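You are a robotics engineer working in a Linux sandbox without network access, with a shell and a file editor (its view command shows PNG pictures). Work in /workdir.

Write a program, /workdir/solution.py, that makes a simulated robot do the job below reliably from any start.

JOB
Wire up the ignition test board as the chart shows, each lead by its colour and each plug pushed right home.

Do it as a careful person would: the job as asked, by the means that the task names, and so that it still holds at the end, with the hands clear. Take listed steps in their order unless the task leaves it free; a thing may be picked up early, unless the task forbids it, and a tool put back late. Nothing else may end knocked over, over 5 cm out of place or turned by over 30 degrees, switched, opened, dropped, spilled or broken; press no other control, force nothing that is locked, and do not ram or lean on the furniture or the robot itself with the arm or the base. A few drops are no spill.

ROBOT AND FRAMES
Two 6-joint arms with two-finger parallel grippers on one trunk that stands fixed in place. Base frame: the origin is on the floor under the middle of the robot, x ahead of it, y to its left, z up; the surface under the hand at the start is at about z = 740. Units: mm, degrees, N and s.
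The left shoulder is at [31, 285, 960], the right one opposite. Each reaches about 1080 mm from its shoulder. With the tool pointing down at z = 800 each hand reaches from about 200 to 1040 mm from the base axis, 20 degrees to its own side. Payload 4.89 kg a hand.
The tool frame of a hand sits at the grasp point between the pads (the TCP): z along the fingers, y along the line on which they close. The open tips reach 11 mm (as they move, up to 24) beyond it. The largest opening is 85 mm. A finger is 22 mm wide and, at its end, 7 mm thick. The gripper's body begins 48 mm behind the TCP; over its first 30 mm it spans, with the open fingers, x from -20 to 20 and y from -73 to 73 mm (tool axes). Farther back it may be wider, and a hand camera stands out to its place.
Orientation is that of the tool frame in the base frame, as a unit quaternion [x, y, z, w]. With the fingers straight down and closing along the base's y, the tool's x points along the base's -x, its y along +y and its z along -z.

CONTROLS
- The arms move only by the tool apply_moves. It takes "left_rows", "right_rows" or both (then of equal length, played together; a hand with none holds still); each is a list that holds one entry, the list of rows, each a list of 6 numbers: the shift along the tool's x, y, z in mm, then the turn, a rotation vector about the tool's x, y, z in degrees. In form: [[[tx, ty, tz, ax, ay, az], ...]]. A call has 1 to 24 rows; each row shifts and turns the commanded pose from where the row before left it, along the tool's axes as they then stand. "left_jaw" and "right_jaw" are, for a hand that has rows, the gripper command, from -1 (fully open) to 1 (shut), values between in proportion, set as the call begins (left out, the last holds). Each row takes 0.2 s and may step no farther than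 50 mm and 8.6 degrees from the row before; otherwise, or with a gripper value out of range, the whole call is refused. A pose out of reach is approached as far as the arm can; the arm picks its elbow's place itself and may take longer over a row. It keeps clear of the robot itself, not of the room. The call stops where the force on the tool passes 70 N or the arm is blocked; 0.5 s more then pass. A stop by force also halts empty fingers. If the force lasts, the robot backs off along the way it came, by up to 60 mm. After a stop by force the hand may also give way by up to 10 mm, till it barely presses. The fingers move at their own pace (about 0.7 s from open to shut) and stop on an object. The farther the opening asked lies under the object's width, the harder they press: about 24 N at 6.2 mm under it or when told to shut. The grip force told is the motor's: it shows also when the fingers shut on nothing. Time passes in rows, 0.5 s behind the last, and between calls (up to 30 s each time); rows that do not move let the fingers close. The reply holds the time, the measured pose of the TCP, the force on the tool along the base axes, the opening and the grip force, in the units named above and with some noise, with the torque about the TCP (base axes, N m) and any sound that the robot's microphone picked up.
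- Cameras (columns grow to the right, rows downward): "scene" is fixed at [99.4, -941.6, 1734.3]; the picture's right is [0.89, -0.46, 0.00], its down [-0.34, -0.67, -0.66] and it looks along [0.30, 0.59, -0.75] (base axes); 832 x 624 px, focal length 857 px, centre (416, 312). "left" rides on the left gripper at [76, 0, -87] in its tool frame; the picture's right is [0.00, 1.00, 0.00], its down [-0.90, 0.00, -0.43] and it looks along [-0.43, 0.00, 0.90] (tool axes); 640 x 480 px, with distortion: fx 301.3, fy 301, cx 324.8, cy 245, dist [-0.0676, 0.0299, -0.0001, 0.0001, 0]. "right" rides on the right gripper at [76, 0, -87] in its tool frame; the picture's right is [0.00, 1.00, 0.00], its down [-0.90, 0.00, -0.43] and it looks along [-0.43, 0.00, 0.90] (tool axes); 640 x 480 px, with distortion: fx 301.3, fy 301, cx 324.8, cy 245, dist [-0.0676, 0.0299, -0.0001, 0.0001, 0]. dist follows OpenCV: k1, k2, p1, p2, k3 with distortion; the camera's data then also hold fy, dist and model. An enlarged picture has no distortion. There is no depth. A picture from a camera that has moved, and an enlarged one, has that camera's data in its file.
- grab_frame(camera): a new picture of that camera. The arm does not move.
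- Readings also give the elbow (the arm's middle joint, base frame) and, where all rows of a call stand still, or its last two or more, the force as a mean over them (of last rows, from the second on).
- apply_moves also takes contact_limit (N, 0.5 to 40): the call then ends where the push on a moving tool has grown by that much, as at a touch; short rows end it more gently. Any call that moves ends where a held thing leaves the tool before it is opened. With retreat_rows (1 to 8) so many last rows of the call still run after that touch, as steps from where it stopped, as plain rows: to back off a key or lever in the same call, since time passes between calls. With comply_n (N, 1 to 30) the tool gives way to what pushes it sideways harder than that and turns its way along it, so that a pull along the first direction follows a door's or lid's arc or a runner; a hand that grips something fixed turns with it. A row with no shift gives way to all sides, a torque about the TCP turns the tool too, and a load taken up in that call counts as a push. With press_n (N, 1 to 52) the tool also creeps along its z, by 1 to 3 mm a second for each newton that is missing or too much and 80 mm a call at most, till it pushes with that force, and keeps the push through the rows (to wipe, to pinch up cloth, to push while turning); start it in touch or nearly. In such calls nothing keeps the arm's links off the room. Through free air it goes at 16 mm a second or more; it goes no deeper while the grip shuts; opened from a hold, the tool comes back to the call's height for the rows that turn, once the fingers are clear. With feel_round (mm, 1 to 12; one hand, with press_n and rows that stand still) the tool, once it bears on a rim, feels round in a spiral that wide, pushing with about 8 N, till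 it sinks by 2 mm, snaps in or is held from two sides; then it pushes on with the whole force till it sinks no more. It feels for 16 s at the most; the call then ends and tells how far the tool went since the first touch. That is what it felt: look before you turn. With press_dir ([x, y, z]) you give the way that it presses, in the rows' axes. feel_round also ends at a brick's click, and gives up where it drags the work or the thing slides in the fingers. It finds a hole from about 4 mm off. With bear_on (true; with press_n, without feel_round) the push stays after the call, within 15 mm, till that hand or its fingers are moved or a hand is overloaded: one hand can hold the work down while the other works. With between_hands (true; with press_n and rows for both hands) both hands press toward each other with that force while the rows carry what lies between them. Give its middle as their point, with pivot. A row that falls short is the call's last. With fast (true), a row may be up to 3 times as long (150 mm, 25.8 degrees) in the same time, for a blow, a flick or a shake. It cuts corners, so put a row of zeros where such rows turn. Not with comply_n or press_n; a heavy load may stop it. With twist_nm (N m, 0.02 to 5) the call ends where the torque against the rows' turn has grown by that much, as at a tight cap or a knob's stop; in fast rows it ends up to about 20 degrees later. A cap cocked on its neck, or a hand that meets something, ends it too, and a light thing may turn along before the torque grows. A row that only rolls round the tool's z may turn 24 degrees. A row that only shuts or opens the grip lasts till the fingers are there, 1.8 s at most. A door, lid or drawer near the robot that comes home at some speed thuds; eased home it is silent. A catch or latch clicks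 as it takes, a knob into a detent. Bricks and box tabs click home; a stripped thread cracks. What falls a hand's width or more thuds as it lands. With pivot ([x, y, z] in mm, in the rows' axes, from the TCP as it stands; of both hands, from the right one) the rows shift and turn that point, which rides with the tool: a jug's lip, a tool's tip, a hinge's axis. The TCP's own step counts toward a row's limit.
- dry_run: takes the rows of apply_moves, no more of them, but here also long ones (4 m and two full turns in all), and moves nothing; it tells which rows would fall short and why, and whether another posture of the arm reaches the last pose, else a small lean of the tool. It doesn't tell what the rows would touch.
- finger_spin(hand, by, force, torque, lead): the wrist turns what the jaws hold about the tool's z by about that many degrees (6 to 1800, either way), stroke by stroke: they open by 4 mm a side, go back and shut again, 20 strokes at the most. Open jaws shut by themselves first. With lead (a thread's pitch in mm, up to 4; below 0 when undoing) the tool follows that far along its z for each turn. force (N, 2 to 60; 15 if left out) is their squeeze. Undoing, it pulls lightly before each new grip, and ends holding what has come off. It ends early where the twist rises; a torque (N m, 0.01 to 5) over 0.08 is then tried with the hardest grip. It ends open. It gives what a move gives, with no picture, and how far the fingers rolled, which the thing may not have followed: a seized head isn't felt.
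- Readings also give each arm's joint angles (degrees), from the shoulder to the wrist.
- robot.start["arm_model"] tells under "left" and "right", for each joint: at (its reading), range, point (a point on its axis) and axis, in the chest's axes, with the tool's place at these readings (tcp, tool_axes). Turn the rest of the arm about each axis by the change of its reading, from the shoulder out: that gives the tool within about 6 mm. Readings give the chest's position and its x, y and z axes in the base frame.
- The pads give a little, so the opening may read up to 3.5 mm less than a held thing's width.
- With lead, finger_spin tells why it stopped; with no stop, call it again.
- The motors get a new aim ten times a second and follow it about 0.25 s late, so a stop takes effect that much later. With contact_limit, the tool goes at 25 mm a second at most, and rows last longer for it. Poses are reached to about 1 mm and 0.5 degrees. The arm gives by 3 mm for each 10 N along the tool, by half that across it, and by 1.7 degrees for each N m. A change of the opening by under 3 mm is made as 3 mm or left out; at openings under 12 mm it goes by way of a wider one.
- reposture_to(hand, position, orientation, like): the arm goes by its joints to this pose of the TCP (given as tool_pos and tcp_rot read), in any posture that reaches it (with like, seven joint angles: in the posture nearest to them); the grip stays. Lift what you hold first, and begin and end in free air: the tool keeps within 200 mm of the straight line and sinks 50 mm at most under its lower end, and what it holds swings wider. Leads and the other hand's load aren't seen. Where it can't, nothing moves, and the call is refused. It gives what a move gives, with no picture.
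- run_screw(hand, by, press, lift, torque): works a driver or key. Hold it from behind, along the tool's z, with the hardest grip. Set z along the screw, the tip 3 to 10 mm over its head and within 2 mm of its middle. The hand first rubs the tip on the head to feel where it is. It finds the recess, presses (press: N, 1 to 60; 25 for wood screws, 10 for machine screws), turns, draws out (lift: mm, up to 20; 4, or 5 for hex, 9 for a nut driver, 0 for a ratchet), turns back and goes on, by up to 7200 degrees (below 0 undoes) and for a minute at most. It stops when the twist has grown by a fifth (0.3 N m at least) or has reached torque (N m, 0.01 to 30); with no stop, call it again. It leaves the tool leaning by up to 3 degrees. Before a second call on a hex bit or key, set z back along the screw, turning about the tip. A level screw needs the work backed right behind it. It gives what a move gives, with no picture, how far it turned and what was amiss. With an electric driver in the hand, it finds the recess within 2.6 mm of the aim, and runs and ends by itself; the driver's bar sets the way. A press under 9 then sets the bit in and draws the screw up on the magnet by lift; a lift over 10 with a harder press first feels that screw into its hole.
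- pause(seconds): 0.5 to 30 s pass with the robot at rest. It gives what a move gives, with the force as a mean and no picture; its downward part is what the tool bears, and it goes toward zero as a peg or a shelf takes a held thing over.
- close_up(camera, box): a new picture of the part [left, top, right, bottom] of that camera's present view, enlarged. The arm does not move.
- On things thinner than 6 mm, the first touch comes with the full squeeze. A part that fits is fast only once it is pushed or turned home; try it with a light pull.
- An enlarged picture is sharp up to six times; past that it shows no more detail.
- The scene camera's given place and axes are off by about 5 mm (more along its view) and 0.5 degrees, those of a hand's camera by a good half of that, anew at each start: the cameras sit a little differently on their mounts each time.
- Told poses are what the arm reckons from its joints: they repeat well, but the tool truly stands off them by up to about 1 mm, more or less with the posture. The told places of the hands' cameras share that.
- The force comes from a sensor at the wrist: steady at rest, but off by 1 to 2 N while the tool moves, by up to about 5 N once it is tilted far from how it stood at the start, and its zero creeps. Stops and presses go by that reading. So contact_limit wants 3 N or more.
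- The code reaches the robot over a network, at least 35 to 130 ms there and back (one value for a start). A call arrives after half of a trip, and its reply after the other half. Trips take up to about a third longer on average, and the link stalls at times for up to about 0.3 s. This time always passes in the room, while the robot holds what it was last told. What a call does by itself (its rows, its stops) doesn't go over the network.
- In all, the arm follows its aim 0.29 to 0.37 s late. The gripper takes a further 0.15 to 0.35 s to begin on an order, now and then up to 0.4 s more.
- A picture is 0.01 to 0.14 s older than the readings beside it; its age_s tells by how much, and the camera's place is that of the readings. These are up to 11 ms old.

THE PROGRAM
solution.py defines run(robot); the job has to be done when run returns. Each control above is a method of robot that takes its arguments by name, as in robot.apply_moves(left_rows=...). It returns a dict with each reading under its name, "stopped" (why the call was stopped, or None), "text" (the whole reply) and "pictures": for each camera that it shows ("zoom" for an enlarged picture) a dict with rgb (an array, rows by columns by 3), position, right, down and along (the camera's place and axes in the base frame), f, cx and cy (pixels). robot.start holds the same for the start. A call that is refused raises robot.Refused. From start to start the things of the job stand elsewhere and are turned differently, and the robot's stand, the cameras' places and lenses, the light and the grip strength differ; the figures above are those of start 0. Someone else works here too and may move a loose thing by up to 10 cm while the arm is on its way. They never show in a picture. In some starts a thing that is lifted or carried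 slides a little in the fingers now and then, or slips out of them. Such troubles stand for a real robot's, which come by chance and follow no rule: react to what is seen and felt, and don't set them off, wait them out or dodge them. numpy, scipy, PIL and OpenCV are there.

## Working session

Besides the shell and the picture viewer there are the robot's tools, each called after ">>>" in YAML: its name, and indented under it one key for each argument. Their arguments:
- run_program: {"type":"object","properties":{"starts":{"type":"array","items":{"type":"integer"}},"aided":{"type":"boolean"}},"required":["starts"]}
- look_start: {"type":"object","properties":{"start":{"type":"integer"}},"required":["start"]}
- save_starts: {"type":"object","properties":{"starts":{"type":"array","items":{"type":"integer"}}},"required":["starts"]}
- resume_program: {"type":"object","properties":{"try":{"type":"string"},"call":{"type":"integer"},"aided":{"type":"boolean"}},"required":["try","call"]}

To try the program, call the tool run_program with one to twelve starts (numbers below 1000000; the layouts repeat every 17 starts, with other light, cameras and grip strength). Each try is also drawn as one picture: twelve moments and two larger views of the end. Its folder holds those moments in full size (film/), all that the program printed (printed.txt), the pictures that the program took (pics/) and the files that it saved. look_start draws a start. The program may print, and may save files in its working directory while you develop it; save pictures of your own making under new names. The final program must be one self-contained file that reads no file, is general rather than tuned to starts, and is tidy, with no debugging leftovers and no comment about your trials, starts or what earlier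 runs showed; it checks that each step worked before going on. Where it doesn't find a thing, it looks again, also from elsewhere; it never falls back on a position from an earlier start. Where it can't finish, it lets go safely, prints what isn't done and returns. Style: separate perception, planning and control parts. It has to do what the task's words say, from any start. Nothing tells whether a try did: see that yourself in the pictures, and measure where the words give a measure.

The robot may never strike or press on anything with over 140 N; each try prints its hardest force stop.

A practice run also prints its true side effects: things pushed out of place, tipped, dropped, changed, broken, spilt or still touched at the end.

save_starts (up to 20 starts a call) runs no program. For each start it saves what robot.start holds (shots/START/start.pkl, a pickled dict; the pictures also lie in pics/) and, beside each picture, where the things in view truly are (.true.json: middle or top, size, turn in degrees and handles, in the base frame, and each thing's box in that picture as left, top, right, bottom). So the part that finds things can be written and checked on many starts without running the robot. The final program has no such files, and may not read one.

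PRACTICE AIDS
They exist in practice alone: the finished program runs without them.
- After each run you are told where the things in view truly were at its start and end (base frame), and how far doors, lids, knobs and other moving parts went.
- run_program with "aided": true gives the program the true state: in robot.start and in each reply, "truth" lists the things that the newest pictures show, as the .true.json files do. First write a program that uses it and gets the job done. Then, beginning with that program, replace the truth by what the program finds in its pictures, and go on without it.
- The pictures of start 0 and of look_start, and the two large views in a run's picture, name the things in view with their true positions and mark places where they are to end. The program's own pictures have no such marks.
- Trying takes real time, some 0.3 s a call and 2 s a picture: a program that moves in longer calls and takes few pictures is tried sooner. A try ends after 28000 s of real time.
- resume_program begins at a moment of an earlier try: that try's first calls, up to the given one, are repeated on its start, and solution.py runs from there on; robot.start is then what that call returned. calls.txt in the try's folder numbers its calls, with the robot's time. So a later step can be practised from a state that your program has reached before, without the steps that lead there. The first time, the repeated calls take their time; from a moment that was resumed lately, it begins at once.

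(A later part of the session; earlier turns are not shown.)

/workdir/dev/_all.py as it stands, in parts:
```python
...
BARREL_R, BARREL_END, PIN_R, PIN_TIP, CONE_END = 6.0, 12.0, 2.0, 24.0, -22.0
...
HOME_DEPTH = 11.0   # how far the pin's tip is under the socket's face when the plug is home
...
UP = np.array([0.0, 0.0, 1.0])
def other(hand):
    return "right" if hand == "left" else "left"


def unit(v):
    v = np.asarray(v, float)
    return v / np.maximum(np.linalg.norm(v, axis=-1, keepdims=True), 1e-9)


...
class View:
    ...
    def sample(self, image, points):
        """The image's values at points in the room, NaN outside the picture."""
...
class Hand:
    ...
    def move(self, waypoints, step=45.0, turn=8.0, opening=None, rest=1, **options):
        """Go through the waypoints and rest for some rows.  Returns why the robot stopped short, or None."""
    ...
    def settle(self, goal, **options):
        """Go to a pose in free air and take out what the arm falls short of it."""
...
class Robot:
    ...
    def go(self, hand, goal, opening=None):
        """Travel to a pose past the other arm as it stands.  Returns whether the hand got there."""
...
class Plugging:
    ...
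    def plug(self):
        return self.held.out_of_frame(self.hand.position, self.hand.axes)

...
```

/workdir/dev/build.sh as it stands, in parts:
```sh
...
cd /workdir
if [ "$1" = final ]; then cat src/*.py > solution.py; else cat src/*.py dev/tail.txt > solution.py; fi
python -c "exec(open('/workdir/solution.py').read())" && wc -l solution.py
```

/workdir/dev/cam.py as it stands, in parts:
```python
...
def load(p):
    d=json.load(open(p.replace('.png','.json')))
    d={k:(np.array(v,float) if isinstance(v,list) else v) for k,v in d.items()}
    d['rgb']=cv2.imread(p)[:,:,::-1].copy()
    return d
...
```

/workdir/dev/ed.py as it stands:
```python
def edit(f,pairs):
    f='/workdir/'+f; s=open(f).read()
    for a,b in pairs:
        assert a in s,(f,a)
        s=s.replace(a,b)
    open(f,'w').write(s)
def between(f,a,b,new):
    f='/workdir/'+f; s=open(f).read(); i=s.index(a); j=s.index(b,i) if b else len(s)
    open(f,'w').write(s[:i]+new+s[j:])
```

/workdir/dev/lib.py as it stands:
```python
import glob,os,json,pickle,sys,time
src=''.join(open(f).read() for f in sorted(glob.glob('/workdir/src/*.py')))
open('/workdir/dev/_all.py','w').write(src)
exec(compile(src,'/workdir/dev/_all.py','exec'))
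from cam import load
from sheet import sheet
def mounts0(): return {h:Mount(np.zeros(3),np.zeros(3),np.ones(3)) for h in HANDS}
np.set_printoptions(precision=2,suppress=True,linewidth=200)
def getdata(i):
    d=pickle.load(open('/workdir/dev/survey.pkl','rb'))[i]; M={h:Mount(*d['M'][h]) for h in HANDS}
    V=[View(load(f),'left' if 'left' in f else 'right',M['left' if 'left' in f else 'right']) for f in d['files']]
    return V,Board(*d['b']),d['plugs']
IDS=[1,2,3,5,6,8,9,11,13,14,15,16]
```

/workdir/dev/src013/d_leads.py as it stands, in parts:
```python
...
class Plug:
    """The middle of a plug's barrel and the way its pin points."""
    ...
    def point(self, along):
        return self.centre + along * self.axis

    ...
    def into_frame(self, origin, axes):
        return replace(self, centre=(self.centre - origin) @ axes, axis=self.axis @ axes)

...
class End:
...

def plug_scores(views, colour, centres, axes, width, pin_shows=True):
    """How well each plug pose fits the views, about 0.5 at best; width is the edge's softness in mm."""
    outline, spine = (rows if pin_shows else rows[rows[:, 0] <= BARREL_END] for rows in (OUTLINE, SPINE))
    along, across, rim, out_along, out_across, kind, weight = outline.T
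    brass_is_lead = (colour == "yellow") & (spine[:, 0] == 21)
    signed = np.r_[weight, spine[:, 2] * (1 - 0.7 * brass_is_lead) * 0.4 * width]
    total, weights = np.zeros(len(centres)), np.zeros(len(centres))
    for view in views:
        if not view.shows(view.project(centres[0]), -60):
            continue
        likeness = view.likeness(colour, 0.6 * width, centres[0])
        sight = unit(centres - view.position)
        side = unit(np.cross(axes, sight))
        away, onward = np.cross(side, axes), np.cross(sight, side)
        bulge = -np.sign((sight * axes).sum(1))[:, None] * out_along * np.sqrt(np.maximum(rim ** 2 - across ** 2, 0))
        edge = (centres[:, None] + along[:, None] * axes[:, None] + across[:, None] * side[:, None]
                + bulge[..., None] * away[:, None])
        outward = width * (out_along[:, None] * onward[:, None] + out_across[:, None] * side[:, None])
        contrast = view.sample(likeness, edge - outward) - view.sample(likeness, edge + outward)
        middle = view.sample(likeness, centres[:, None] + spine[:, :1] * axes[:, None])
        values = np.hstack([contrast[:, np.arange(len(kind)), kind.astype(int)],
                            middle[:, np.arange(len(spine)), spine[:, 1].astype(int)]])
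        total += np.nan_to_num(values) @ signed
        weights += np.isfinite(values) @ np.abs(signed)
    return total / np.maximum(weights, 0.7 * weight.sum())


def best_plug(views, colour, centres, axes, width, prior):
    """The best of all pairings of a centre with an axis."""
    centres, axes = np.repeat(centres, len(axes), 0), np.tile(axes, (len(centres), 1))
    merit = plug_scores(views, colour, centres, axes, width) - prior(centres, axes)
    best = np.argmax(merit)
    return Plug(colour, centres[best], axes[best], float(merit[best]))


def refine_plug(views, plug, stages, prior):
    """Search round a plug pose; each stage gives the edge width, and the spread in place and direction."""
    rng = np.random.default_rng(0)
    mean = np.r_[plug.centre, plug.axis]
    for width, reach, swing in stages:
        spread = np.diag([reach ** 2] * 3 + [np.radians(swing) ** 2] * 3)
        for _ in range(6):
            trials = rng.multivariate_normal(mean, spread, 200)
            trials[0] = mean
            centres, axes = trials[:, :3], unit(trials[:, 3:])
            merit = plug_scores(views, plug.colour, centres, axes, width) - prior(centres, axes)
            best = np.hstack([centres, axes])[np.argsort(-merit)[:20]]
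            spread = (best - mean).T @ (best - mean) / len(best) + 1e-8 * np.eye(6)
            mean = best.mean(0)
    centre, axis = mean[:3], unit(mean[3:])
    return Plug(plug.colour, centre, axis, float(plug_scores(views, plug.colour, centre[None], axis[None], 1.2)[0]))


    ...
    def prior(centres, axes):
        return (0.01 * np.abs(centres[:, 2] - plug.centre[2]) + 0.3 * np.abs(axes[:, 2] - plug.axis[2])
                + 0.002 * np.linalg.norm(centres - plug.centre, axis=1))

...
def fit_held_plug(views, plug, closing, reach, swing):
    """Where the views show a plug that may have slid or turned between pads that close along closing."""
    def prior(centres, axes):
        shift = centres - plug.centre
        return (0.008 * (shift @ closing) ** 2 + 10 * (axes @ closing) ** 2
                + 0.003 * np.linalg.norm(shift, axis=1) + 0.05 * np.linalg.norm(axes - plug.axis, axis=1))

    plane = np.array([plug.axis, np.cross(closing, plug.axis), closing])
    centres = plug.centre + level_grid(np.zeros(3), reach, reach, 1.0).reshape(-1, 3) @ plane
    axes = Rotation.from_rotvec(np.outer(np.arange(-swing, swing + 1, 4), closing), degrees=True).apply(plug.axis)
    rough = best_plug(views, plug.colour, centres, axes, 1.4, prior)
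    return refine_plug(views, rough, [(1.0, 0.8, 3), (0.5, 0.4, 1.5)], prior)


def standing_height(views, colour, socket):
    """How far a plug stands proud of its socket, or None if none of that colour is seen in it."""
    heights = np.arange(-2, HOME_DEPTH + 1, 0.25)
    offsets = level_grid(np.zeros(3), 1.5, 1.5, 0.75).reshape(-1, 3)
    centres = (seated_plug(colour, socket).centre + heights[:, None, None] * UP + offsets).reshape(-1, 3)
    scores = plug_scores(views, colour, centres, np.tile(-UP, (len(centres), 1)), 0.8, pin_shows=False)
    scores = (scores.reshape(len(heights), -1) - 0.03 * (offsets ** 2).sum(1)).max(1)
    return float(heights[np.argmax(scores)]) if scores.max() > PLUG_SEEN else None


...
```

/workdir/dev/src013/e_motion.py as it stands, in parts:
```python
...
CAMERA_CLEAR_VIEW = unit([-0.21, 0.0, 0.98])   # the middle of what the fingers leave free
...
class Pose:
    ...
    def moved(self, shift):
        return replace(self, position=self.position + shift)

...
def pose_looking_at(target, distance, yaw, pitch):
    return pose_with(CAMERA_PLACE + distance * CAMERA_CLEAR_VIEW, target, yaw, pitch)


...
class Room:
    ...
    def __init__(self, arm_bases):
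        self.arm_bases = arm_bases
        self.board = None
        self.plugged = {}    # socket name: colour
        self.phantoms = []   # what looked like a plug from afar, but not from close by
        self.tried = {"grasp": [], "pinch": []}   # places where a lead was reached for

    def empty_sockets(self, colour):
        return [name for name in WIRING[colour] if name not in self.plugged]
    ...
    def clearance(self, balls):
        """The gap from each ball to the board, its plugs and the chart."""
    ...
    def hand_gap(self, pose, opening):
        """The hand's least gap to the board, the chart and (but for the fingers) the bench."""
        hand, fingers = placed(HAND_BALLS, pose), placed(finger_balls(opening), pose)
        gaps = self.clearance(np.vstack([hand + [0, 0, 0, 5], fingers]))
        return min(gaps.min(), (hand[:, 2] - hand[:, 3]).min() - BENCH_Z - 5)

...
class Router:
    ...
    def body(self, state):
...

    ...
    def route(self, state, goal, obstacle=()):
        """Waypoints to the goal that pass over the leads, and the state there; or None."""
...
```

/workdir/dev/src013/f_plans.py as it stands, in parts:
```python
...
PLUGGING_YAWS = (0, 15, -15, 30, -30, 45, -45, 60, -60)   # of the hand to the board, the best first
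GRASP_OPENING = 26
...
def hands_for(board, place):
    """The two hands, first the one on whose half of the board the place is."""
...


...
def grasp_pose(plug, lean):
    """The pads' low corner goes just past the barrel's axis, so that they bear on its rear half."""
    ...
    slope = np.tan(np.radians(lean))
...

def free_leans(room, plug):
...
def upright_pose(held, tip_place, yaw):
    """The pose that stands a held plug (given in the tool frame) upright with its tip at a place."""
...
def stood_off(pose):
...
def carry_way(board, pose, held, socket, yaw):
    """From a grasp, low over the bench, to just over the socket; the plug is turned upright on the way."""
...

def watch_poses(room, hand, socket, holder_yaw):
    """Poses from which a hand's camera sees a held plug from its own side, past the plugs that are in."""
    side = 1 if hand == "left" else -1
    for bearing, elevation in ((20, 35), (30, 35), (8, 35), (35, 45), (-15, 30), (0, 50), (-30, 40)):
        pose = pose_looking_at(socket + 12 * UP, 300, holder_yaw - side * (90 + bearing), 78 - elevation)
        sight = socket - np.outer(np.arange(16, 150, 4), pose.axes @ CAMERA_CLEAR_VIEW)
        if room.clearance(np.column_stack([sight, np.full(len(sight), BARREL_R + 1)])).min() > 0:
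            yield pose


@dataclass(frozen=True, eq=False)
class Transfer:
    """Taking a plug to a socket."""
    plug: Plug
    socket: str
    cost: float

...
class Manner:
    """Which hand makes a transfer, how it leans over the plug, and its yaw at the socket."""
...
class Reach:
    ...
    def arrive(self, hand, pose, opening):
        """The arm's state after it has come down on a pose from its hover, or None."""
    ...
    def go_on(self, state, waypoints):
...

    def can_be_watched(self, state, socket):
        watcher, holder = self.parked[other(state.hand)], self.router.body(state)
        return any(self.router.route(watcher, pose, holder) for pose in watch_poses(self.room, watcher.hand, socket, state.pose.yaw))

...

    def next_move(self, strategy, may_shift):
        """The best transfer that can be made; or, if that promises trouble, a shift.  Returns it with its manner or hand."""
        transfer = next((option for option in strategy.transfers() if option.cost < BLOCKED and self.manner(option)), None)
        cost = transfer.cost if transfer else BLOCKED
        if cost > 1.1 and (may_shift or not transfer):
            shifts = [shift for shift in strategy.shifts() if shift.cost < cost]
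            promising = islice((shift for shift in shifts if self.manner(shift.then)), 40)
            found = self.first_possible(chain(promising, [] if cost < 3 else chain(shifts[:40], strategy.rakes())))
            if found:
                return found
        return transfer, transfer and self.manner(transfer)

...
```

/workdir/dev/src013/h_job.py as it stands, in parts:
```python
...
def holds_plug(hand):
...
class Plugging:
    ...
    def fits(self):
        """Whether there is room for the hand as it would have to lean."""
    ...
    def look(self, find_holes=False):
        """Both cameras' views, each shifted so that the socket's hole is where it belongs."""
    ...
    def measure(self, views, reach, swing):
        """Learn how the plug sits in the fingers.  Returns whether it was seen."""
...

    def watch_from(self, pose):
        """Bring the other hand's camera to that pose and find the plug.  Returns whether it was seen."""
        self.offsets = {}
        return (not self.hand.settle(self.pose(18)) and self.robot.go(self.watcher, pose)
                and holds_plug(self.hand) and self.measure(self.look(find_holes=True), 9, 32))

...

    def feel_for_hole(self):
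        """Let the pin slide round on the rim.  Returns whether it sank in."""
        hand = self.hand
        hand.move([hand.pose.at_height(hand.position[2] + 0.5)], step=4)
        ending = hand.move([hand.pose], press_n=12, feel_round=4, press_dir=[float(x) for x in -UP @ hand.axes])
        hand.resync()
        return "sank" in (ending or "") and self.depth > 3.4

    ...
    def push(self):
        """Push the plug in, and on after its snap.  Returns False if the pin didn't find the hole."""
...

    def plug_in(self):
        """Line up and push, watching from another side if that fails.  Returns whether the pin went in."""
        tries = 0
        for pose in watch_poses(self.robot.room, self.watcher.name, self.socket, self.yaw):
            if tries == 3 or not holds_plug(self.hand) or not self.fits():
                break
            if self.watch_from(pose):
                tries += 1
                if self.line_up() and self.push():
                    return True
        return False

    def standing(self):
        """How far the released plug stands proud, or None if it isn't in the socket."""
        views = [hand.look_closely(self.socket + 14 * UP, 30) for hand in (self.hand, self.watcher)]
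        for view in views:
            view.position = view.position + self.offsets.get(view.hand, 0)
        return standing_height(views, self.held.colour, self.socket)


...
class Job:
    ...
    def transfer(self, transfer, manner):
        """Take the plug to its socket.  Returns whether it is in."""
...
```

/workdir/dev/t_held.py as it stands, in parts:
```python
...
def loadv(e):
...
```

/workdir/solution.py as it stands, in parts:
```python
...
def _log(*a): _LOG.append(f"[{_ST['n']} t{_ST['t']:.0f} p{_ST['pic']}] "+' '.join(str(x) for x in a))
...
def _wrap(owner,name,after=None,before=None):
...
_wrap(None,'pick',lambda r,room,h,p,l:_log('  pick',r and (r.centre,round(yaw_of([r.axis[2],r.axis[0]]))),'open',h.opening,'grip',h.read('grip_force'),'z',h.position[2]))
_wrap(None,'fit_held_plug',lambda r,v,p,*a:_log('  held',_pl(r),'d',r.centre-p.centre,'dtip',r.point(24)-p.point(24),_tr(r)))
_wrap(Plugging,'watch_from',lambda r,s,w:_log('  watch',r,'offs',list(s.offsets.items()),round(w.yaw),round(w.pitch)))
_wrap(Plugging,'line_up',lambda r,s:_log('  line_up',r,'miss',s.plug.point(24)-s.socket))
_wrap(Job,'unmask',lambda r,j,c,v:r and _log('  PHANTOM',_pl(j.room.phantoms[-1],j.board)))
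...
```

```bash
cd /workdir; grep -n "" runs/013_start18/log.txt | sed -n '60,100p' | cut -c1-200; python - <<'EOF'
import pickle,numpy as np
np.set_printoptions(precision=1,suppress=True,linewidth=200)
rec=pickle.load(open('/workdir/runs/013_start18/rec.pkl','rb'))
for i in range(146,len(rec)):
    n,k,q=rec[i]
    if n=='apply_moves' and 'right_rows' in k: print(i,np.array(q['right_tool_pos']),np.array(q['right_ft_force']),q['right_opening'],q['stopped'],[x for x in k if 'rows' not in x])
    else: print(i,n)
EOF
grep -h "  push" runs/013_start1[79]/log.txt runs/013_start2[5]/log.txt | cut -c1-150 | head -32
```

```text
60:[129 t226 p43]   old  yellow [-88.5 -86.9   5.9] yaw83 tilt-0 s0.49 w41 114>bla | yellow [ 218.5 -115.     6. ] yaw-92 tilt1 s0.41 w41 176<bla 223>bla
61:[129 t226 p43]   old  black [-145.6 -102.7    5.9] yaw86 tilt0 s0.51 w41 | black [ 160.4 -123.8    6.4] yaw-87 tilt-2 s0.39 w41 117>yel 166<yel 179<blu
62:[129 t226 p43]   old  blue [ -26.2 -111.7    6.1] yaw79 tilt-0 s0.53 w41 38>bla | blue [ 279.1 -160.8    6. ] yaw-98 tilt0 s0.53 w41
63:[129 t226 p43]   ends green [627.5 -73.7   5.9] yaw-87 tilt0 s0.55 w41 | green [320.  -88.8   6. ] yaw94 tilt1 s0.48 w41 103<red
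64:[129 t226 p43]   ends red [ 361.2 -121.3    6. ] yaw107 tilt0 s0.48 w41 70>gre
65:[129 t226 p43] TRANSFER red [ 361.2 -121.3    6. ] yaw107 tilt0 s0.48 BATTERY PLUS c0.80 right 45 -30
66:[131 t234 p44]   track red [361.1 -61.5 746.2] yaw106 tilt2 s0.71 d [ 1.7 -0.3  0. ]  err[ 1.4  1.2 -0.1] truetilt0
67:[133 t236 p45]   track red [360.8 -61.4 746.5] yaw106 tilt2 s0.74 d [-0.3  0.1  0.3]  err[1.1 1.3 0.2] truetilt0
68:[137 t241 p46]   track red [360.9 -61.4 746.6] yaw106 tilt2 s0.74 d [0.  0.  0.1]  err[1.2 1.3 0.3] truetilt0
69:[139 t244 p46]   pick (array([-1.9, -0. , 24. ]), 45) open 12.0 grip 30.0 z 765.4
70:[144 t254 p48]   held red [ 477.7 -301.4  825.9] yaw-28 tilt83 s0.62 d [-4.2  3.3  0. ] dtip [-1.7  1.9  0.2]  err[-3.7  3.3  0.9] truetilt89
71:[144 t254 p48]   watch True offs [('right', array([ 0.1, -0.3,  0.4]))] -90 38
72:[148 t257 p50]   held red [ 484.  -305.7  810.7] yaw146 tilt88 s0.70 d [ 1.9 -1.4 -0.5] dtip [ 1.1 -0.9 -0.5]  err[-2.2  1.5  0.8] truetilt83
73:[151 t258 p52]   held red [ 481.5 -304.2  811.2] yaw-16 tilt89 s0.68 d [-0.3  0.6 -0.3] dtip [ 0.2  0.3 -0.3]  err[-2.4  1.8  0.2] truetilt85
74:[151 t258 p52]   line_up True miss [0.3 0.2 3.1]
75:[162 t273 p54]   held red [ 481.  -304.   802.6] yaw-28 tilt67 s0.67 d [-1.1  0.6  9.9] dtip [ 6.7 -3.7 11.9]  err[-0.9  0.9  0.1] truetilt78
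76:[163 t276 p54] Traceback (most recent call last):
77:  File "solution.py", line 2047, in run
78:    try: _run(robot)
79:         ~~~~^^^^^^^
80:  File "solution.py", line 1947, in run
81:    undone = job.work()
82:  File "solution.py", line 1929, in work
83:    self.step()
84:    ~~~~~~~~~^^
85:  File "solution.py", line 1984, in w
86:    r=f(*a,**k)
87:  File "solution.py", line 1804, in step
88:    if self.transfer(move, how):
89:       ~~~~~~~~~~~~~^^^^^^^^^^^
90:  File "solution.py", line 1984, in w
91:    r=f(*a,**k)
92:  File "solution.py", line 1858, in transfer
93:    if not plugging.plug_in():
94:           ~~~~~~~~~~~~~~~~^^
95:  File "solution.py", line 1597, in plug_in
96:    if self.line_up() and self.push():
97:                          ~~~~~~~~~^^
98:  File "solution.py", line 1985, in w
99:    if after: after(r,*a,**k)
100:              ~~~~~^^^^^^^^^^
146 [ 472.3 -299.6  828.5] [ 2.  -0.8  1.2] 12.0 None []
147 close_up
148 close_up
149 [ 469.5 -298.3  828.7] [ 2.5 -1.7  0.7] 12.0 None []
150 close_up
151 close_up
152 [ 469.6 -298.3  827. ] [ 1.7 -1.2  1. ] 12.0 None []
153 [ 468.8 -298.3  822. ] [ 1.5 -1.2  9.5] 12.0 None []
154 [ 469.2 -298.1  818.8] [ 1.9 -2.8 20.6] 12.0 None []
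155 [ 469.3 -298.2  817.2] [ 0.9 -3.2 21.9] 12.0 None []
156 [ 469.4 -298.2  814.9] [ 1.  -3.5 24.4] 12.0 None []
157 [ 469.5 -298.4  813.2] [ 0.9 -4.  25.8] 12.0 None []
158 [ 469.5 -298.4  811. ] [ 0.2 -3.9 27.1] 12.0 None []
159 [ 469.5 -298.4  809.8] [ 0.6 -3.8 30.5] 12.0 None []
160 [ 470.  -298.7  810.1] [ 2.2 -1.5  4.7] 12.0 None []
161 close_up
162 close_up
163 [ 469.6 -298.   837.6] [ 1.8 -0.9  0.1] 12.0 None []
[58 t92 p22]   push True -2.1/2 3.7/7 7.7/16 12.1/11* 12.1/16 13.6/19 14.8/22 F [-3.6  0.6 22.1]
[99 t152 p34]   push True -2.2/2 3.7/7 7.7/16 11.8/12* 11.8/16 12.0/23 F [-1.9 -0.7 23.1]
[144 t218 p48]   push True -1.9/0 4.2/6 7.8/13 12.2/10* 12.3/15 13.9/18 14.1/22 F [-1.  -1.  22.1]
[184 t277 p61]   push True -1.9/-0 3.7/4 7.6/12 9.5/10 12.5/12* 12.8/17 13.8/21 F [-0.7  3.2 21.2]
[223 t335 p73]   push True -1.6/-0 4.4/6 7.7/12 12.1/10* 12.2/16 13.1/18 14.1/21 F [-2.   1.1 20.8]
[263 t399 p85]   push True -1.8/2 4.1/8 7.6/17 11.5/14* 11.6/20 12.0/23 13.6/25 F [-3.2 -2.3 25.2]
[303 t461 p97]   push True -1.6/0 4.0/6 7.3/13 11.5/12* 11.5/16 12.9/18 13.5/23 F [-1.9 -0.4 23.4]
[344 t521 p110]   push True -1.8/-0 4.2/4 7.8/14 11.8/10* 11.8/16 11.9/21 13.4/25 F [-1.3 -1.7 24.9]
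[387 t586 p122]   push True -1.3/2 3.8/7 7.4/16 11.6/12* 11.7/18 13.2/20 15.4/21 F [-2.1 -1.4 21. ]
[427 t643 p134]   push True -1.5/1 5.1/6 7.4/16 11.7/13* 11.8/17 13.0/21 14.0/23 F [-1.7 -1.8 23.3]
[60 t98 p22]   push True -1.3/-1 5.5/3 8.2/14 12.1/11* 12.2/16 13.8/18 15.6/20 F [-1.3 -3.5 19.6]
[102 t163 p34]   push True -1.8/-1 3.7/5 7.2/13 11.9/9* 11.9/15 12.9/19 13.7/22 F [-1.7 -2.9 21.5]
[146 t233 p46]   push True -1.6/-2 3.4/3 7.1/11 11.7/7* 11.7/12 11.9/16 13.0/17 F [-0.8  4.2 17.4]
[211 t340 p64]   push True -1.5/-1 5.0/4 10.6/7* 11.5/13 11.7/17 13.4/19 15.3/22 F [-1.8 -3.6 21.8]
[255 t406 p78]   push True -1.4/-0 4.2/6 7.5/13 11.8/10* 11.9/14 12.5/19 14.0/22 F [-1.4 -6.5 21.6]
[299 t478 p91]   push True -2.3/-2 4.0/2 7.5/11 12.0/7* 12.0/12 12.6/15 F [-1.   0.6 15.2]
[345 t545 p105]   push True -1.7/-3 4.9/2 11.2/5* 11.3/9 11.5/14 13.8/15 F [-1.8  0.6 14.7]
[384 t605 p117]   push True -1.6/-4 4.1/2 11.3/4* 11.4/9 11.8/14 13.7/15 14.9/20 F [-1.3 -0.5 19.5]
[447 t709 p133]   push True -1.2/-1 4.1/5 7.7/13 11.7/10* 11.8/14 12.5/18 14.4/18 F [-0.2 -1.8 18.3]
[489 t795 p145]   push True -0.9/0 1.0/11 1.1/1 10.2/1 10.2/8 10.5/11 11.1/15 15.3/12* F [-4.4 -1.9 12. ]
[58 t93 p22]   push True -1.3/1 4.1/8 7.5/16 11.6/13* 11.6/19 11.7/26 F [-4.9  2.  26.2]
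[98 t156 p34]   push True -1.6/2 3.8/8 7.5/17 11.4/14* 11.6/20 11.7/26 F [-2.3  0.8 25.8]
[137 t216 p46]   push True -1.9/2 4.0/8 7.7/17 11.5/14* 11.5/20 11.6/25 F [-5.1 -1.8 24.9]
[181 t283 p58]   push True -1.3/2 3.7/8 7.0/15 11.5/12* 11.5/15 11.5/21 11.6/25 F [-0.7  2.5 24.6]
[222 t342 p72]   push True -1.4/2 4.5/7 11.1/10* 12.0/12 12.0/20 12.1/24 F [-1.5  1.1 24.5]
[274 t408 p89]   push True -1.2/2 4.3/8 11.2/10* 11.6/13 11.7/18 11.8/23 F [-1.5  0.7 23.2]
[350 t530 p114]   push True -2.2/2 3.6/7 7.4/17 11.2/12* 11.2/20 11.3/24 F [-4.9  1.8 24. ]
[397 t601 p126]   push True -1.2/0 5.1/5 11.1/7* 11.4/16 11.7/20 11.9/25 F [-4.4  3.2 25.1]
[463 t704 p144]   push True -1.3/2 3.9/8 7.7/17 11.6/14* 11.6/20 11.7/24 F [-6.  -2.1 24.2]
[502 t760 p156]   push True -1.3/2 4.0/7 7.9/17 11.9/15* 12.0/19 12.0/24 F [-3.7 -2.5 24.4]
```

```bash
cd /workdir/dev; python - <<'EOF'
from ed import *
edit('src/d_leads.py',[
('''def plug_scores(views, colour, centres, axes, width, pin_shows=True):
    """How well each plug pose fits the views, about 0.5 at best; width is the edge's softness in mm."""
''','''def plug_scores(views, colour, centres, axes, width, pin_shows=True, least=0.7):
    """How well each plug pose fits the views, about 0.5 at best; width is the edge's softness in mm.

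    What is hidden is left out of the mean, down to a least number of whole outlines."""
'''),
("    return total / np.maximum(weights, 0.7 * weight.sum())","    return total / np.maximum(weights, least * weight.sum())"),
("def best_plug(views, colour, centres, axes, width, prior):","def best_plug(views, colour, centres, axes, width, prior, **scoring):"),
("    merit = plug_scores(views, colour, centres, axes, width) - prior(centres, axes)\n    best = np.argmax","    merit = plug_scores(views, colour, centres, axes, width, **scoring) - prior(centres, axes)\n    best = np.argmax"),
("def refine_plug(views, plug, stages, prior):","def refine_plug(views, plug, stages, prior, **scoring):"),
("            merit = plug_scores(views, plug.colour, centres, axes, width) - prior","            merit = plug_scores(views, plug.colour, centres, axes, width, **scoring) - prior"),
("""    rough = best_plug(views, plug.colour, centres, axes, 1.4, prior)
    return refine_plug(views, rough, [(1.0, 0.8, 3), (0.5, 0.4, 1.5)], prior)
""","""    rough = best_plug(views, plug.colour, centres, axes, 1.4, prior, least=LEAST * len(views))
    return refine_plug(views, rough, [(1.0, 0.8, 3), (0.5, 0.4, 1.5)], prior, least=LEAST * len(views))


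def pin_shows(view, plug):
    \"\"\"Whether the brass pin stands out where the plug's pose puts it.\"\"\"
    line = plug.point(np.arange(17, 23, 1.8)[:, None])
    sides = np.multiply.outer([[1], [-1]], unit(np.cross(plug.axis, plug.centre - view.position)))
    likeness = view.likeness(plug.colour, 0.4, plug.centre)
    inner, outer = (view.sample(likeness, line + radius * sides)[..., 1] for radius in (PIN_R - 1, PIN_R + 1))
    return np.nan_to_num(inner - outer).mean() > 0.25
"""),
])
EOF
cat > t_held4.py <<'EOF'
from t_held import *
import t_held, lib
lib.LEAST=float(sys.argv[1]); fit_held_plug.__globals__['LEAST']=float(sys.argv[1])
out=[]
for i,e in enumerate(E):
    if e['reach']!=9 and i%2: continue
    V=loadv(e); pr=Plug(*e['plug']); old=Plug(pr.colour,*e['fit']); t=e['truth']
    both=fit_held_plug(V,pr,e['closing'],e['reach'],e['swing']); own=fit_held_plug(V[:1],pr,e['closing'],e['reach'],e['swing'])
    row=dict(i=i,reach=e['reach'],hole=V[1].hand in e['offsets'],pin=pin_shows(V[1],both),pin0=pin_shows(V[0],own))
    for n,p in dict(pr=pr,old=old,both=both,own=own).items(): row[n]=(p.point(6)-t['centre'],p.tilt-(90-t['tilt']),p.point(24),p.score)
    out.append(row)
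pickle.dump(out,open(f'h4_{sys.argv[1]}.pkl','wb'))
EOF
export OMP_NUM_THREADS=1 OPENBLAS_NUM_THREADS=1; (time python t_held4.py 1.4) 2>&1 | tail -4 &
sleep 3; python t_held4.py 1.0; wait
cat > t_held5.py <<'EOF'
import pickle,sys,numpy as np
np.set_printoptions(precision=1,suppress=True,linewidth=200); N=np.linalg.norm
for f in sys.argv[1:]:
    O=pickle.load(open(f,'rb')); print(f)
    for reach in (9,3):
        G=[o for o in O if o['reach']==reach and o['hole'] and o['pin'] and N(o['old'][0])<3]
        print(' reach',reach,len(G),'of',sum(o['reach']==reach for o in O))
        for n in ('pr','old','both','own'): print('  ',n,np.percentile([N(o[n][0]) for o in G],[50,90,100]),np.percentile([abs(o[n][1]) for o in G],[50,90,100]),'tip vs old',np.percentile([N((o[n][2]-o['old'][2])[:2]) for o in G],[50,90,98,100]))
    for o in O:
        if o['hole'] and o['pin'] and N(o['both'][0])<3 and abs(o['both'][1])<6 and N(o['own'][0])<3 and abs(o['own'][1])<8 and o['pin0']: continue
        if 246<o['i']<264: continue
        print('  ',o['i'],o['reach'],'hole',int(o['hole']),'pin',int(o['pin']),int(o['pin0']),*(f"{n} {N(o[n][0]):.1f}/{o[n][1]:.0f}" for n in ('pr','old','both','own')))
EOF
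python t_held5.py h4_1.4.pkl h4_1.0.pkl
```

```text
real	1m19.259s
user	1m15.465s
sys	0m3.003s
h4_1.4.pkl
 reach 9 164 of 198
   pr [1.2 2.4 4.1] [ 1.8  3.8 12.8] tip vs old [1.1 2.1 2.9 5. ]
   old [1.5 2.4 3. ] [0.4 1.  1.7] tip vs old [0. 0. 0. 0.]
   both [1.5 2.3 3. ] [0.4 0.9 2. ] tip vs old [0.  0.1 0.2 0.5]
   own [1.8 3.  8.8] [ 1.3  3.6 31.8] tip vs old [ 0.7  2.5  8.4 11. ]
 reach 3 106 of 114
   pr [1.4 2.3 2.6] [0.6 1.2 2. ] tip vs old [0.3 0.5 0.7 0.8]
   old [1.4 2.1 2.6] [0.5 1.2 1.9] tip vs old [0. 0. 0. 0.]
   both [1.4 2.2 2.5] [0.5 1.  1.8] tip vs old [0.  0.1 0.2 0.2]
   own [ 1.7  2.7 11.5] [ 1.5  4.2 15.4] tip vs old [0.8 2.8 5.2 6.1]
   4 9 hole 1 pin 1 1 pr 4.1/2 old 1.6/-0 both 1.7/0 own 3.5/-1
   24 9 hole 1 pin 1 1 pr 1.7/3 old 3.0/-1 both 3.0/-0 own 3.1/1
   40 9 hole 1 pin 1 1 pr 3.6/12 old 1.2/0 both 1.2/0 own 3.3/2
   46 9 hole 1 pin 1 1 pr 0.9/1 old 1.8/0 both 1.7/0 own 7.1/-0
   48 9 hole 1 pin 1 1 pr 1.9/1 old 1.4/-0 both 1.4/-0 own 6.3/-10
   54 3 hole 1 pin 0 1 pr 1.5/-2 old 1.8/-0 both 1.8/-0 own 1.8/-0
   70 9 hole 1 pin 1 1 pr 1.4/4 old 2.4/1 both 2.3/1 own 1.8/-30
   72 9 hole 1 pin 1 1 pr 2.7/4 old 2.4/0 both 2.3/0 own 5.9/-25
   78 9 hole 1 pin 1 1 pr 3.3/2 old 2.5/-0 both 2.4/-0 own 4.0/-1
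   92 9 hole 1 pin 1 1 pr 1.5/13 old 2.4/1 both 2.5/1 own 1.8/-10
   94 9 hole 1 pin 1 1 pr 0.8/7 old 2.0/1 both 2.0/1 own 3.0/5
   108 3 hole 1 pin 1 1 pr 2.3/-1 old 3.0/-2 both 2.9/-1 own 2.4/-12
   114 3 hole 1 pin 1 1 pr 2.3/-1 old 2.1/-1 both 2.1/-1 own 1.9/-11
   115 9 hole 1 pin 1 1 pr 0.8/1 old 1.1/0 both 1.0/0 own 3.4/-15
   124 3 hole 1 pin 1 1 pr 0.9/-1 old 0.6/-0 both 0.6/-0 own 2.2/-10
   128 9 hole 1 pin 1 1 pr 1.3/2 old 1.2/0 both 1.2/0 own 5.8/-1
   144 3 hole 1 pin 1 1 pr 1.6/0 old 1.6/0 both 1.7/0 own 6.6/0
   157 9 hole 1 pin 1 1 pr 0.9/4 old 1.3/0 both 1.3/0 own 3.4/2
   166 3 hole 1 pin 1 1 pr 0.7/-0 old 0.9/-0 both 0.8/-0 own 5.7/-5
   181 9 hole 1 pin 0 1 pr 1.1/2 old 1.1/-1 both 1.1/-1 own 0.6/-1
   188 3 hole 1 pin 1 1 pr 1.1/-1 old 1.7/-0 both 1.6/0 own 1.8/-15
   192 9 hole 0 pin 1 1 pr 1.4/3 old 15.2/-35 both 1.6/0 own 1.6/2
   193 9 hole 0 pin 1 1 pr 0.9/1 old 5.1/-6 both 1.5/1 own 1.6/0
   194 3 hole 0 pin 1 1 pr 4.9/7 old 2.7/5 both 2.6/4 own 2.4/1
   196 9 hole 0 pin 0 1 pr 10.6/11 old 1.3/-11 both 5.4/-6 own 4.2/-5
   210 9 hole 1 pin 1 1 pr 0.6/4 old 2.3/1 both 2.3/1 own 3.1/1
   217 9 hole 0 pin 1 1 pr 1.4/2 old 4.0/-0 both 4.0/-0 own 1.2/1
   218 3 hole 0 pin 1 1 pr 4.3/-2 old 4.2/-2 both 4.2/-2 own 2.1/-3
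   225 9 hole 0 pin 1 1 pr 1.4/2 old 12.2/-37 both 5.7/-22 own 2.0/2
   226 9 hole 1 pin 0 1 pr 1.4/5 old 10.4/-30 both 1.5/1 own 2.6/2
   227 9 hole 1 pin 0 1 pr 1.4/3 old 11.1/-32 both 1.5/1 own 2.3/1
   230 9 hole 0 pin 1 1 pr 0.8/4 old 2.2/1 both 2.2/1 own 0.9/2
   232 3 hole 0 pin 0 1 pr 2.7/2 old 2.4/1 both 2.4/1 own 1.2/-1
   238 9 hole 1 pin 0 1 pr 1.0/5 old 9.4/-28 both 1.9/1 own 2.4/3
   239 9 hole 1 pin 1 1 pr 1.1/4 old 1.5/0 both 1.5/0 own 5.1/2
   244 9 hole 1 pin 0 1 pr 0.9/4 old 12.9/-32 both 1.1/1 own 1.3/2
   245 9 hole 0 pin 0 1 pr 1.1/4 old 10.1/-30 both 3.7/2 own 2.1/2
   246 9 hole 1 pin 0 1 pr 1.8/4 old 10.8/-35 both 2.7/1 own 1.7/2
   268 9 hole 1 pin 1 1 pr 2.3/2 old 1.9/0 both 1.9/0 own 6.9/-0
   293 9 hole 0 pin 1 1 pr 1.7/2 old 1.5/0 both 1.5/0 own 1.3/2
   294 3 hole 0 pin 1 1 pr 2.0/1 old 1.9/1 both 1.9/1 own 1.6/0
   295 9 hole 1 pin 1 1 pr 0.2/2 old 2.0/0 both 1.9/0 own 3.0/-32
   305 9 hole 1 pin 1 1 pr 1.4/3 old 1.0/0 both 1.0/0 own 0.7/-20
   319 9 hole 1 pin 1 1 pr 0.6/1 old 1.1/1 both 1.1/1 own 8.8/-21
   320 3 hole 1 pin 1 1 pr 0.7/1 old 0.8/0 both 0.8/0 own 3.7/-3
   332 3 hole 1 pin 1 1 pr 1.2/-1 old 1.0/-1 both 1.0/-1 own 7.4/-0
   339 9 hole 1 pin 1 1 pr 0.5/12 old 0.8/0 both 0.7/0 own 2.5/8
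   340 3 hole 1 pin 1 1 pr 0.2/-1 old 0.2/-0 both 0.3/-0 own 1.4/-12
   357 9 hole 0 pin 1 1 pr 0.7/1 old 1.5/0 both 1.5/0 own 1.7/-0
   358 3 hole 0 pin 1 1 pr 1.2/0 old 1.2/-1 both 1.2/-0 own 1.4/-4
   366 3 hole 1 pin 1 1 pr 2.6/0 old 2.3/1 both 2.3/1 own 3.1/-0
   367 9 hole 1 pin 1 1 pr 1.9/2 old 2.1/0 both 2.1/0 own 4.2/-3
   371 9 hole 1 pin 1 1 pr 1.3/1 old 1.5/-0 both 1.5/-0 own 3.3/-5
   380 3 hole 1 pin 1 1 pr 2.6/-1 old 1.6/-1 both 2.1/0 own 11.5/-15
   381 9 hole 0 pin 1 1 pr 1.2/2 old 1.8/1 both 1.8/1 own 4.9/-0
   382 3 hole 0 pin 0 1 pr 1.2/0 old 1.4/-0 both 1.4/-0 own 1.8/-1
h4_1.0.pkl
 reach 9 164 of 198
   pr [1.2 2.4 4.1] [ 1.8  3.8 12.8] tip vs old [1.1 2.1 2.9 5. ]
   old [1.5 2.4 3. ] [0.4 1.  1.7] tip vs old [0. 0. 0. 0.]
   both [1.5 2.4 3. ] [0.4 1.  2. ] tip vs old [0.  0.1 0.1 0.5]
   own [ 1.8  3.8 10.6] [ 1.2  3.3 25. ] tip vs old [0.8 3.  6.8 8.7]
 reach 3 106 of 114
   pr [1.4 2.3 2.6] [0.6 1.2 2. ] tip vs old [0.3 0.5 0.7 0.8]
   old [1.4 2.1 2.6] [0.5 1.2 1.9] tip vs old [0. 0. 0. 0.]
   both [1.4 2.1 2.6] [0.5 1.2 1.9] tip vs old [0.  0.1 0.1 0.2]
   own [ 1.7  2.8 12. ] [ 1.9  4.2 11.6] tip vs old [0.7 2.3 6.8 8.8]
   4 9 hole 1 pin 1 1 pr 4.1/2 old 1.6/-0 both 1.6/-0 own 3.2/-1
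   6 9 hole 1 pin 1 1 pr 0.9/3 old 1.1/1 both 1.1/1 own 6.8/1
   24 9 hole 1 pin 1 1 pr 1.7/3 old 3.0/-1 both 3.0/-0 own 3.1/1
   40 9 hole 1 pin 1 1 pr 3.6/12 old 1.2/0 both 1.2/0 own 3.3/2
   46 9 hole 1 pin 1 1 pr 0.9/1 old 1.8/0 both 1.8/0 own 7.1/1
   48 9 hole 1 pin 1 1 pr 1.9/1 old 1.4/-0 both 1.4/-0 own 6.9/0
   54 3 hole 1 pin 0 1 pr 1.5/-2 old 1.8/-0 both 1.8/-0 own 1.8/-0
   55 9 hole 1 pin 1 1 pr 2.2/5 old 2.1/2 both 2.1/2 own 10.6/-25
   72 9 hole 1 pin 1 1 pr 2.7/4 old 2.4/0 both 2.3/0 own 5.9/-25
   78 9 hole 1 pin 1 1 pr 3.3/2 old 2.5/-0 both 2.5/-0 own 5.1/-1
   108 3 hole 1 pin 1 1 pr 2.3/-1 old 3.0/-2 both 3.0/-2 own 4.2/-15
   114 3 hole 1 pin 1 1 pr 2.3/-1 old 2.1/-1 both 2.1/-1 own 2.0/-12
   116 3 hole 1 pin 1 1 pr 0.8/-1 old 1.3/-0 both 1.3/-0 own 3.0/-5
   128 9 hole 1 pin 1 1 pr 1.3/2 old 1.2/0 both 1.2/0 own 5.9/-1
   157 9 hole 1 pin 1 1 pr 0.9/4 old 1.3/0 both 1.3/0 own 3.2/2
   161 9 hole 1 pin 1 1 pr 1.7/2 old 0.7/1 both 0.7/1 own 7.5/-2
   162 3 hole 1 pin 1 1 pr 1.1/1 old 1.0/1 both 1.0/1 own 9.2/-4
   165 9 hole 1 pin 1 1 pr 1.3/2 old 0.5/0 both 0.5/0 own 3.6/-0
   166 3 hole 1 pin 1 1 pr 0.7/-0 old 0.9/-0 both 0.8/-0 own 8.8/-6
   167 9 hole 1 pin 1 1 pr 1.4/2 old 0.9/0 both 0.9/0 own 9.4/-2
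   175 9 hole 1 pin 1 1 pr 0.9/2 old 1.8/0 both 1.8/0 own 4.6/-3
   177 9 hole 1 pin 1 1 pr 1.1/2 old 1.6/-1 both 1.6/-1 own 4.3/-3
   181 9 hole 1 pin 0 1 pr 1.1/2 old 1.1/-1 both 1.1/-1 own 0.7/-1
   192 9 hole 0 pin 1 1 pr 1.4/3 old 15.2/-35 both 1.7/0 own 1.6/2
   193 9 hole 0 pin 1 1 pr 0.9/1 old 5.1/-6 both 1.5/1 own 1.7/-0
   194 3 hole 0 pin 1 1 pr 4.9/7 old 2.7/5 both 1.2/-1 own 2.0/2
   196 9 hole 0 pin 0 1 pr 10.6/11 old 1.3/-11 both 5.4/-6 own 4.1/-5
   198 3 hole 1 pin 1 1 pr 2.3/-1 old 1.5/-0 both 1.5/-0 own 7.6/-4
   215 9 hole 1 pin 1 1 pr 2.3/3 old 2.6/-0 both 2.6/-0 own 8.2/-2
   217 9 hole 0 pin 1 1 pr 1.4/2 old 4.0/-0 both 4.0/-0 own 1.4/1
   218 3 hole 0 pin 1 1 pr 4.3/-2 old 4.2/-2 both 4.2/-2 own 5.2/-4
   225 9 hole 0 pin 1 1 pr 1.4/2 old 12.2/-37 both 5.7/-22 own 2.0/2
   226 9 hole 1 pin 0 1 pr 1.4/5 old 10.4/-30 both 1.8/-0 own 2.6/2
   227 9 hole 1 pin 0 1 pr 1.4/3 old 11.1/-32 both 1.6/0 own 2.5/1
   230 9 hole 0 pin 1 1 pr 0.8/4 old 2.2/1 both 2.2/1 own 0.9/2
   232 3 hole 0 pin 0 1 pr 2.7/2 old 2.4/1 both 2.4/1 own 1.5/-2
   238 9 hole 1 pin 0 1 pr 1.0/5 old 9.4/-28 both 2.0/1 own 2.5/3
   239 9 hole 1 pin 1 1 pr 1.1/4 old 1.5/0 both 1.5/0 own 3.5/2
   244 9 hole 1 pin 0 1 pr 0.9/4 old 12.9/-32 both 1.1/0 own 1.6/2
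   245 9 hole 0 pin 0 1 pr 1.1/4 old 10.1/-30 both 3.7/2 own 2.4/2
   246 9 hole 1 pin 0 1 pr 1.8/4 old 10.8/-35 both 2.8/1 own 1.7/2
   287 9 hole 1 pin 1 1 pr 1.3/1 old 0.5/0 both 0.6/0 own 3.9/-3
   291 9 hole 1 pin 1 1 pr 1.6/1 old 1.2/-1 both 1.2/-1 own 4.0/-4
   292 3 hole 1 pin 1 1 pr 1.6/-1 old 1.4/-0 both 1.4/-0 own 3.3/-1
   293 9 hole 0 pin 1 1 pr 1.7/2 old 1.5/0 both 1.5/0 own 1.3/2
   294 3 hole 0 pin 1 1 pr 2.0/1 old 1.9/1 both 1.9/1 own 1.5/0
   305 9 hole 1 pin 1 1 pr 1.4/3 old 1.0/0 both 1.1/0 own 1.7/-21
   319 9 hole 1 pin 1 1 pr 0.6/1 old 1.1/1 both 1.1/1 own 4.4/-0
   324 3 hole 1 pin 1 1 pr 1.9/-1 old 1.7/-1 both 1.7/-1 own 3.5/-1
   330 3 hole 1 pin 1 1 pr 1.2/1 old 1.2/0 both 1.2/0 own 3.1/-4
   332 3 hole 1 pin 1 1 pr 1.2/-1 old 1.0/-1 both 1.0/-1 own 8.3/-1
   333 9 hole 1 pin 1 1 pr 0.5/1 old 1.0/-0 both 0.9/-0 own 3.6/-2
   355 9 hole 1 pin 1 1 pr 1.9/1 old 1.9/-0 both 1.9/-0 own 4.4/-5
   357 9 hole 0 pin 1 1 pr 0.7/1 old 1.5/0 both 1.5/0 own 1.9/-0
   358 3 hole 0 pin 1 1 pr 1.2/0 old 1.2/-1 both 1.2/-1 own 1.4/-4
   366 3 hole 1 pin 1 1 pr 2.6/0 old 2.3/1 both 2.3/1 own 3.4/-0
   371 9 hole 1 pin 1 1 pr 1.3/1 old 1.5/-0 both 1.5/-0 own 3.4/-5
   380 3 hole 1 pin 1 1 pr 2.6/-1 old 1.6/-1 both 1.6/-1 own 12.0/-4
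   381 9 hole 0 pin 1 1 pr 1.2/2 old 1.8/1 both 1.8/1 own 6.1/-1
   382 3 hole 0 pin 0 1 pr 1.2/0 old 1.4/-0 both 1.4/-0 own 3.8/-3
   384 9 hole 1 pin 1 1 pr 2.0/1 old 1.5/-1 both 1.5/-1 own 3.9/-1
```

```bash
cd /workdir/dev; python - <<'EOF'
from ed import *
edit('src/d_leads.py',[
("""    rough = best_plug(views, plug.colour, centres, axes, 1.4, prior, least=LEAST * len(views))
    return refine_plug(views, rough, [(1.0, 0.8, 3), (0.5, 0.4, 1.5)], prior, least=LEAST * len(views))
""","""    least = 1.4 * len(views)   # so that a pose gains nothing by hiding behind a finger
    rough = best_plug(views, plug.colour, centres, axes, 1.4, prior, least=least)
    return refine_plug(views, rough, [(1.0, 0.8, 3), (0.5, 0.4, 1.5)], prior, least=least)
"""),
])
between('src/f_plans.py','def watch_poses(','@dataclass(frozen=True, eq=False)\nclass Transfer','''def watch_poses(room, hand, socket, holder_yaw):
    """Poses from which a hand's camera sees a held plug from its own side, past the plugs that are in.

    Returns the good ones, and those that look from behind the fingers or through a plug's rising wire."""
    side = 1 if hand == "left" else -1
    good, poor = [], []
    for bearing, elevation in ((20, 35), (30, 35), (8, 35), (38, 45), (0, 50), (-15, 30), (-30, 40)):
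        pose = pose_looking_at(socket + 12 * UP, 300, holder_yaw - side * (90 + bearing), 78 - elevation)
        sight = socket - np.outer(np.arange(16, 200, 4), pose.axes @ CAMERA_CLEAR_VIEW)
        if room.clearance(np.column_stack([sight, np.full(len(sight), BARREL_R + 1)])).min() > 0:
            wires = [np.linalg.norm((sight - room.board.socket(name))[:, :2], axis=1).min() for name in room.plugged]
            (good if bearing >= 0 and min(wires, default=np.inf) > 12 else poor).append(pose)
    return good, poor


''')
between('src/f_plans.py','    def can_be_watched(','    def next_move(','''    def watching_cost(self, state, socket):
        """0 if the other hand can get a good view of the socket past this arm, 1 if only a poor one; else None."""
        watcher, holder = self.parked[other(state.hand)], self.router.body(state)
        for cost, poses in enumerate(watch_poses(self.room, watcher.hand, socket, state.pose.yaw)):
            if any(self.router.route(watcher, pose, holder) for pose in poses):
                return cost
        return None

    def manners(self, transfer, lean):
        """The manners with that lean in which the whole transfer can be made, each with its cost."""
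        board = self.room.board
        socket, grasp = board.socket(transfer.socket), grasp_pose(transfer.plug, lean)
        held = transfer.plug.into_frame(grasp.position, grasp.axes)
        holding = [replace(state, opening=2 * BARREL_R) for hand in hands_for(board, socket)
                   for state in [self.arrive(hand, grasp.moved(2 * UP), GRASP_OPENING)] if state]
        for yaw in board.yaw + np.array(PLUGGING_YAWS):
            home = upright_pose(held, socket - HOME_DEPTH * UP, yaw)
            for state in holding if self.room.hand_gap(home, 22) > 0 else ():
                state = self.go_on(state, carry_way(board, grasp, held, socket, yaw))
                cost = self.watching_cost(state, socket) if self.go_on(state, [home, stood_off(home)]) else None
                if cost is not None:
                    yield cost + 1.5 * self.room.mishaps[transfer.socket, state.hand, yaw], Manner(state.hand, lean, yaw)

    def find_manner(self, transfer):
        for lean in free_leans(self.room, transfer.plug):
            options = []
            for cost, manner in self.manners(transfer, lean):
                if cost == 0:
                    return manner
                options.append((cost, manner))
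            if options:
                return min(options, key=lambda option: option[0])[1]
        return None

''')
edit('src/e_motion.py',[("""   # places where a lead was reached for
""","""   # places where a lead was reached for
        self.mishaps = Counter()                  # by socket, hand and yaw: how often a plug didn't go in
""")])
between('src/h_job.py','    def watch_from(','    def feel_for_hole(','''    def watch_from(self, pose, picky):
        """Bring the other hand's camera to that pose and find the plug and, if picky, the hole."""
        self.offsets = {}
        if self.hand.settle(self.pose(18)) or not self.robot.go(self.watcher, pose) or not holds_plug(self.hand):
            return False
        views = self.look(find_holes=True)
        return (self.watcher.name in self.offsets or not picky) and self.measure(views, 9, 32)

    def line_up(self, picky):
        """Stand the plug upright just over the hole.  Returns whether that was seen; if picky, by its pin."""
        for tolerance in (0.8, 0.8, 1.0, 1.2):
            if not self.fits():
                return False
            if self.plug.tilt < 84:
                self.hand.move([self.pose(max(-self.depth, 10))], step=10, turn=6, rest=0)
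            if self.hand.settle(self.pose(3.5)) or not holds_plug(self.hand):
                return False
            views = self.look()
            if not self.measure(views, 3, 8) or (picky and not pin_shows(views[1], self.plug)):
                return False
            if np.linalg.norm((self.plug.point(PIN_TIP) - self.socket)[:2]) < tolerance and self.plug.tilt > 86:
                return True
        return False

''')
between('src/h_job.py','    def plug_in(','    def standing(','''    def plug_in(self):
        """Line up and push, watching from another side if that fails.  Returns whether the pin went in."""
        good, poor = watch_poses(self.robot.room, self.watcher.name, self.socket, self.yaw)
        pushes = 0
        for picky, pose in product((True, False), good + poor):
            if pushes == 3 or not holds_plug(self.hand) or not self.fits():
                break
            known = self.held
            if not (self.watch_from(pose, picky) and self.line_up(picky)):
                self.held = known
            elif self.push():
                return True
            else:
                pushes += 1
        return False

''')
edit('src/h_job.py',[("""        if not plugging.plug_in():
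""","""        if not plugging.plug_in():
            self.room.mishaps[transfer.socket, manner.hand, manner.yaw] += 1
""")])
edit('src/d_leads.py',[("width, pin_shows=True, least=0.7)","width, with_pin=True, least=0.7)"),("rows if pin_shows else","rows if with_pin else"),("0.8, pin_shows=False)","0.8, with_pin=False)")])
edit('dev/tail.txt',[("lambda r,s,w:_log('  watch',r,","lambda r,s,w,k:_log('  watch',r,k,"),("_wrap(Plugging,'line_up',lambda r,s:","_wrap(None,'pin_shows',lambda r,v,p:r or _log('  NOPIN'))\n_wrap(Plugging,'line_up',lambda r,s,k:"),
("_wrap(None,'fit_held_plug',lambda r,v,p,*a:","_wrap(None,'fit_held_plug',lambda r,v,p,*a,**k:")])
EOF
./build.sh; cat t_plan2.py | head -50
```

```text
2096 solution.py
from t_map import *
import cProfile,pstats
def plan(i):
    V,b,P=getdata(i); room,R,park=setup(tuple(b.origin[:2])); room.board=b
    ends={c:find_lead(V,c,room) for c in WIRING}
    for c in WIRING:
        t0=time.process_time(); room.plugged={n:k for k in WIRING if k!=c for n in WIRING[k]}
        st=Strategy(room,c,ends[c],np.zeros((0,4))); re=Reach(R,park)
        t=next((o for o in st.transfers() if o.cost<BLOCKED and re.manner(o)),None); out=f'{i} {c} n{len(ends[c])} '
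        cost=t.cost if t else BLOCKED
        if t: out+=f'{t.socket} c{t.cost:.2f} {re.manner(t).hand} {re.manner(t).lean} {re.manner(t).yaw:.0f}'
        if cost>1.1:
            sh=[s for s in st.shifts() if s.cost<cost]
            s=next((s for s in islice((s for s in sh if re.manner(s.then)),40) if re.hand_for(s)),None)
            out+=f' | shift of {len(sh)}: '+(f'{b.local(s.pinch.position)[:2].round()} -> {b.local(s.way[-1].position)[:2].round()} c{s.cost:.2f}' if s else 'NONE')
        print(out,f'{time.process_time()-t0:.1f}s',flush=True)
for i in map(int,sys.argv[1:]): plan(i)
```

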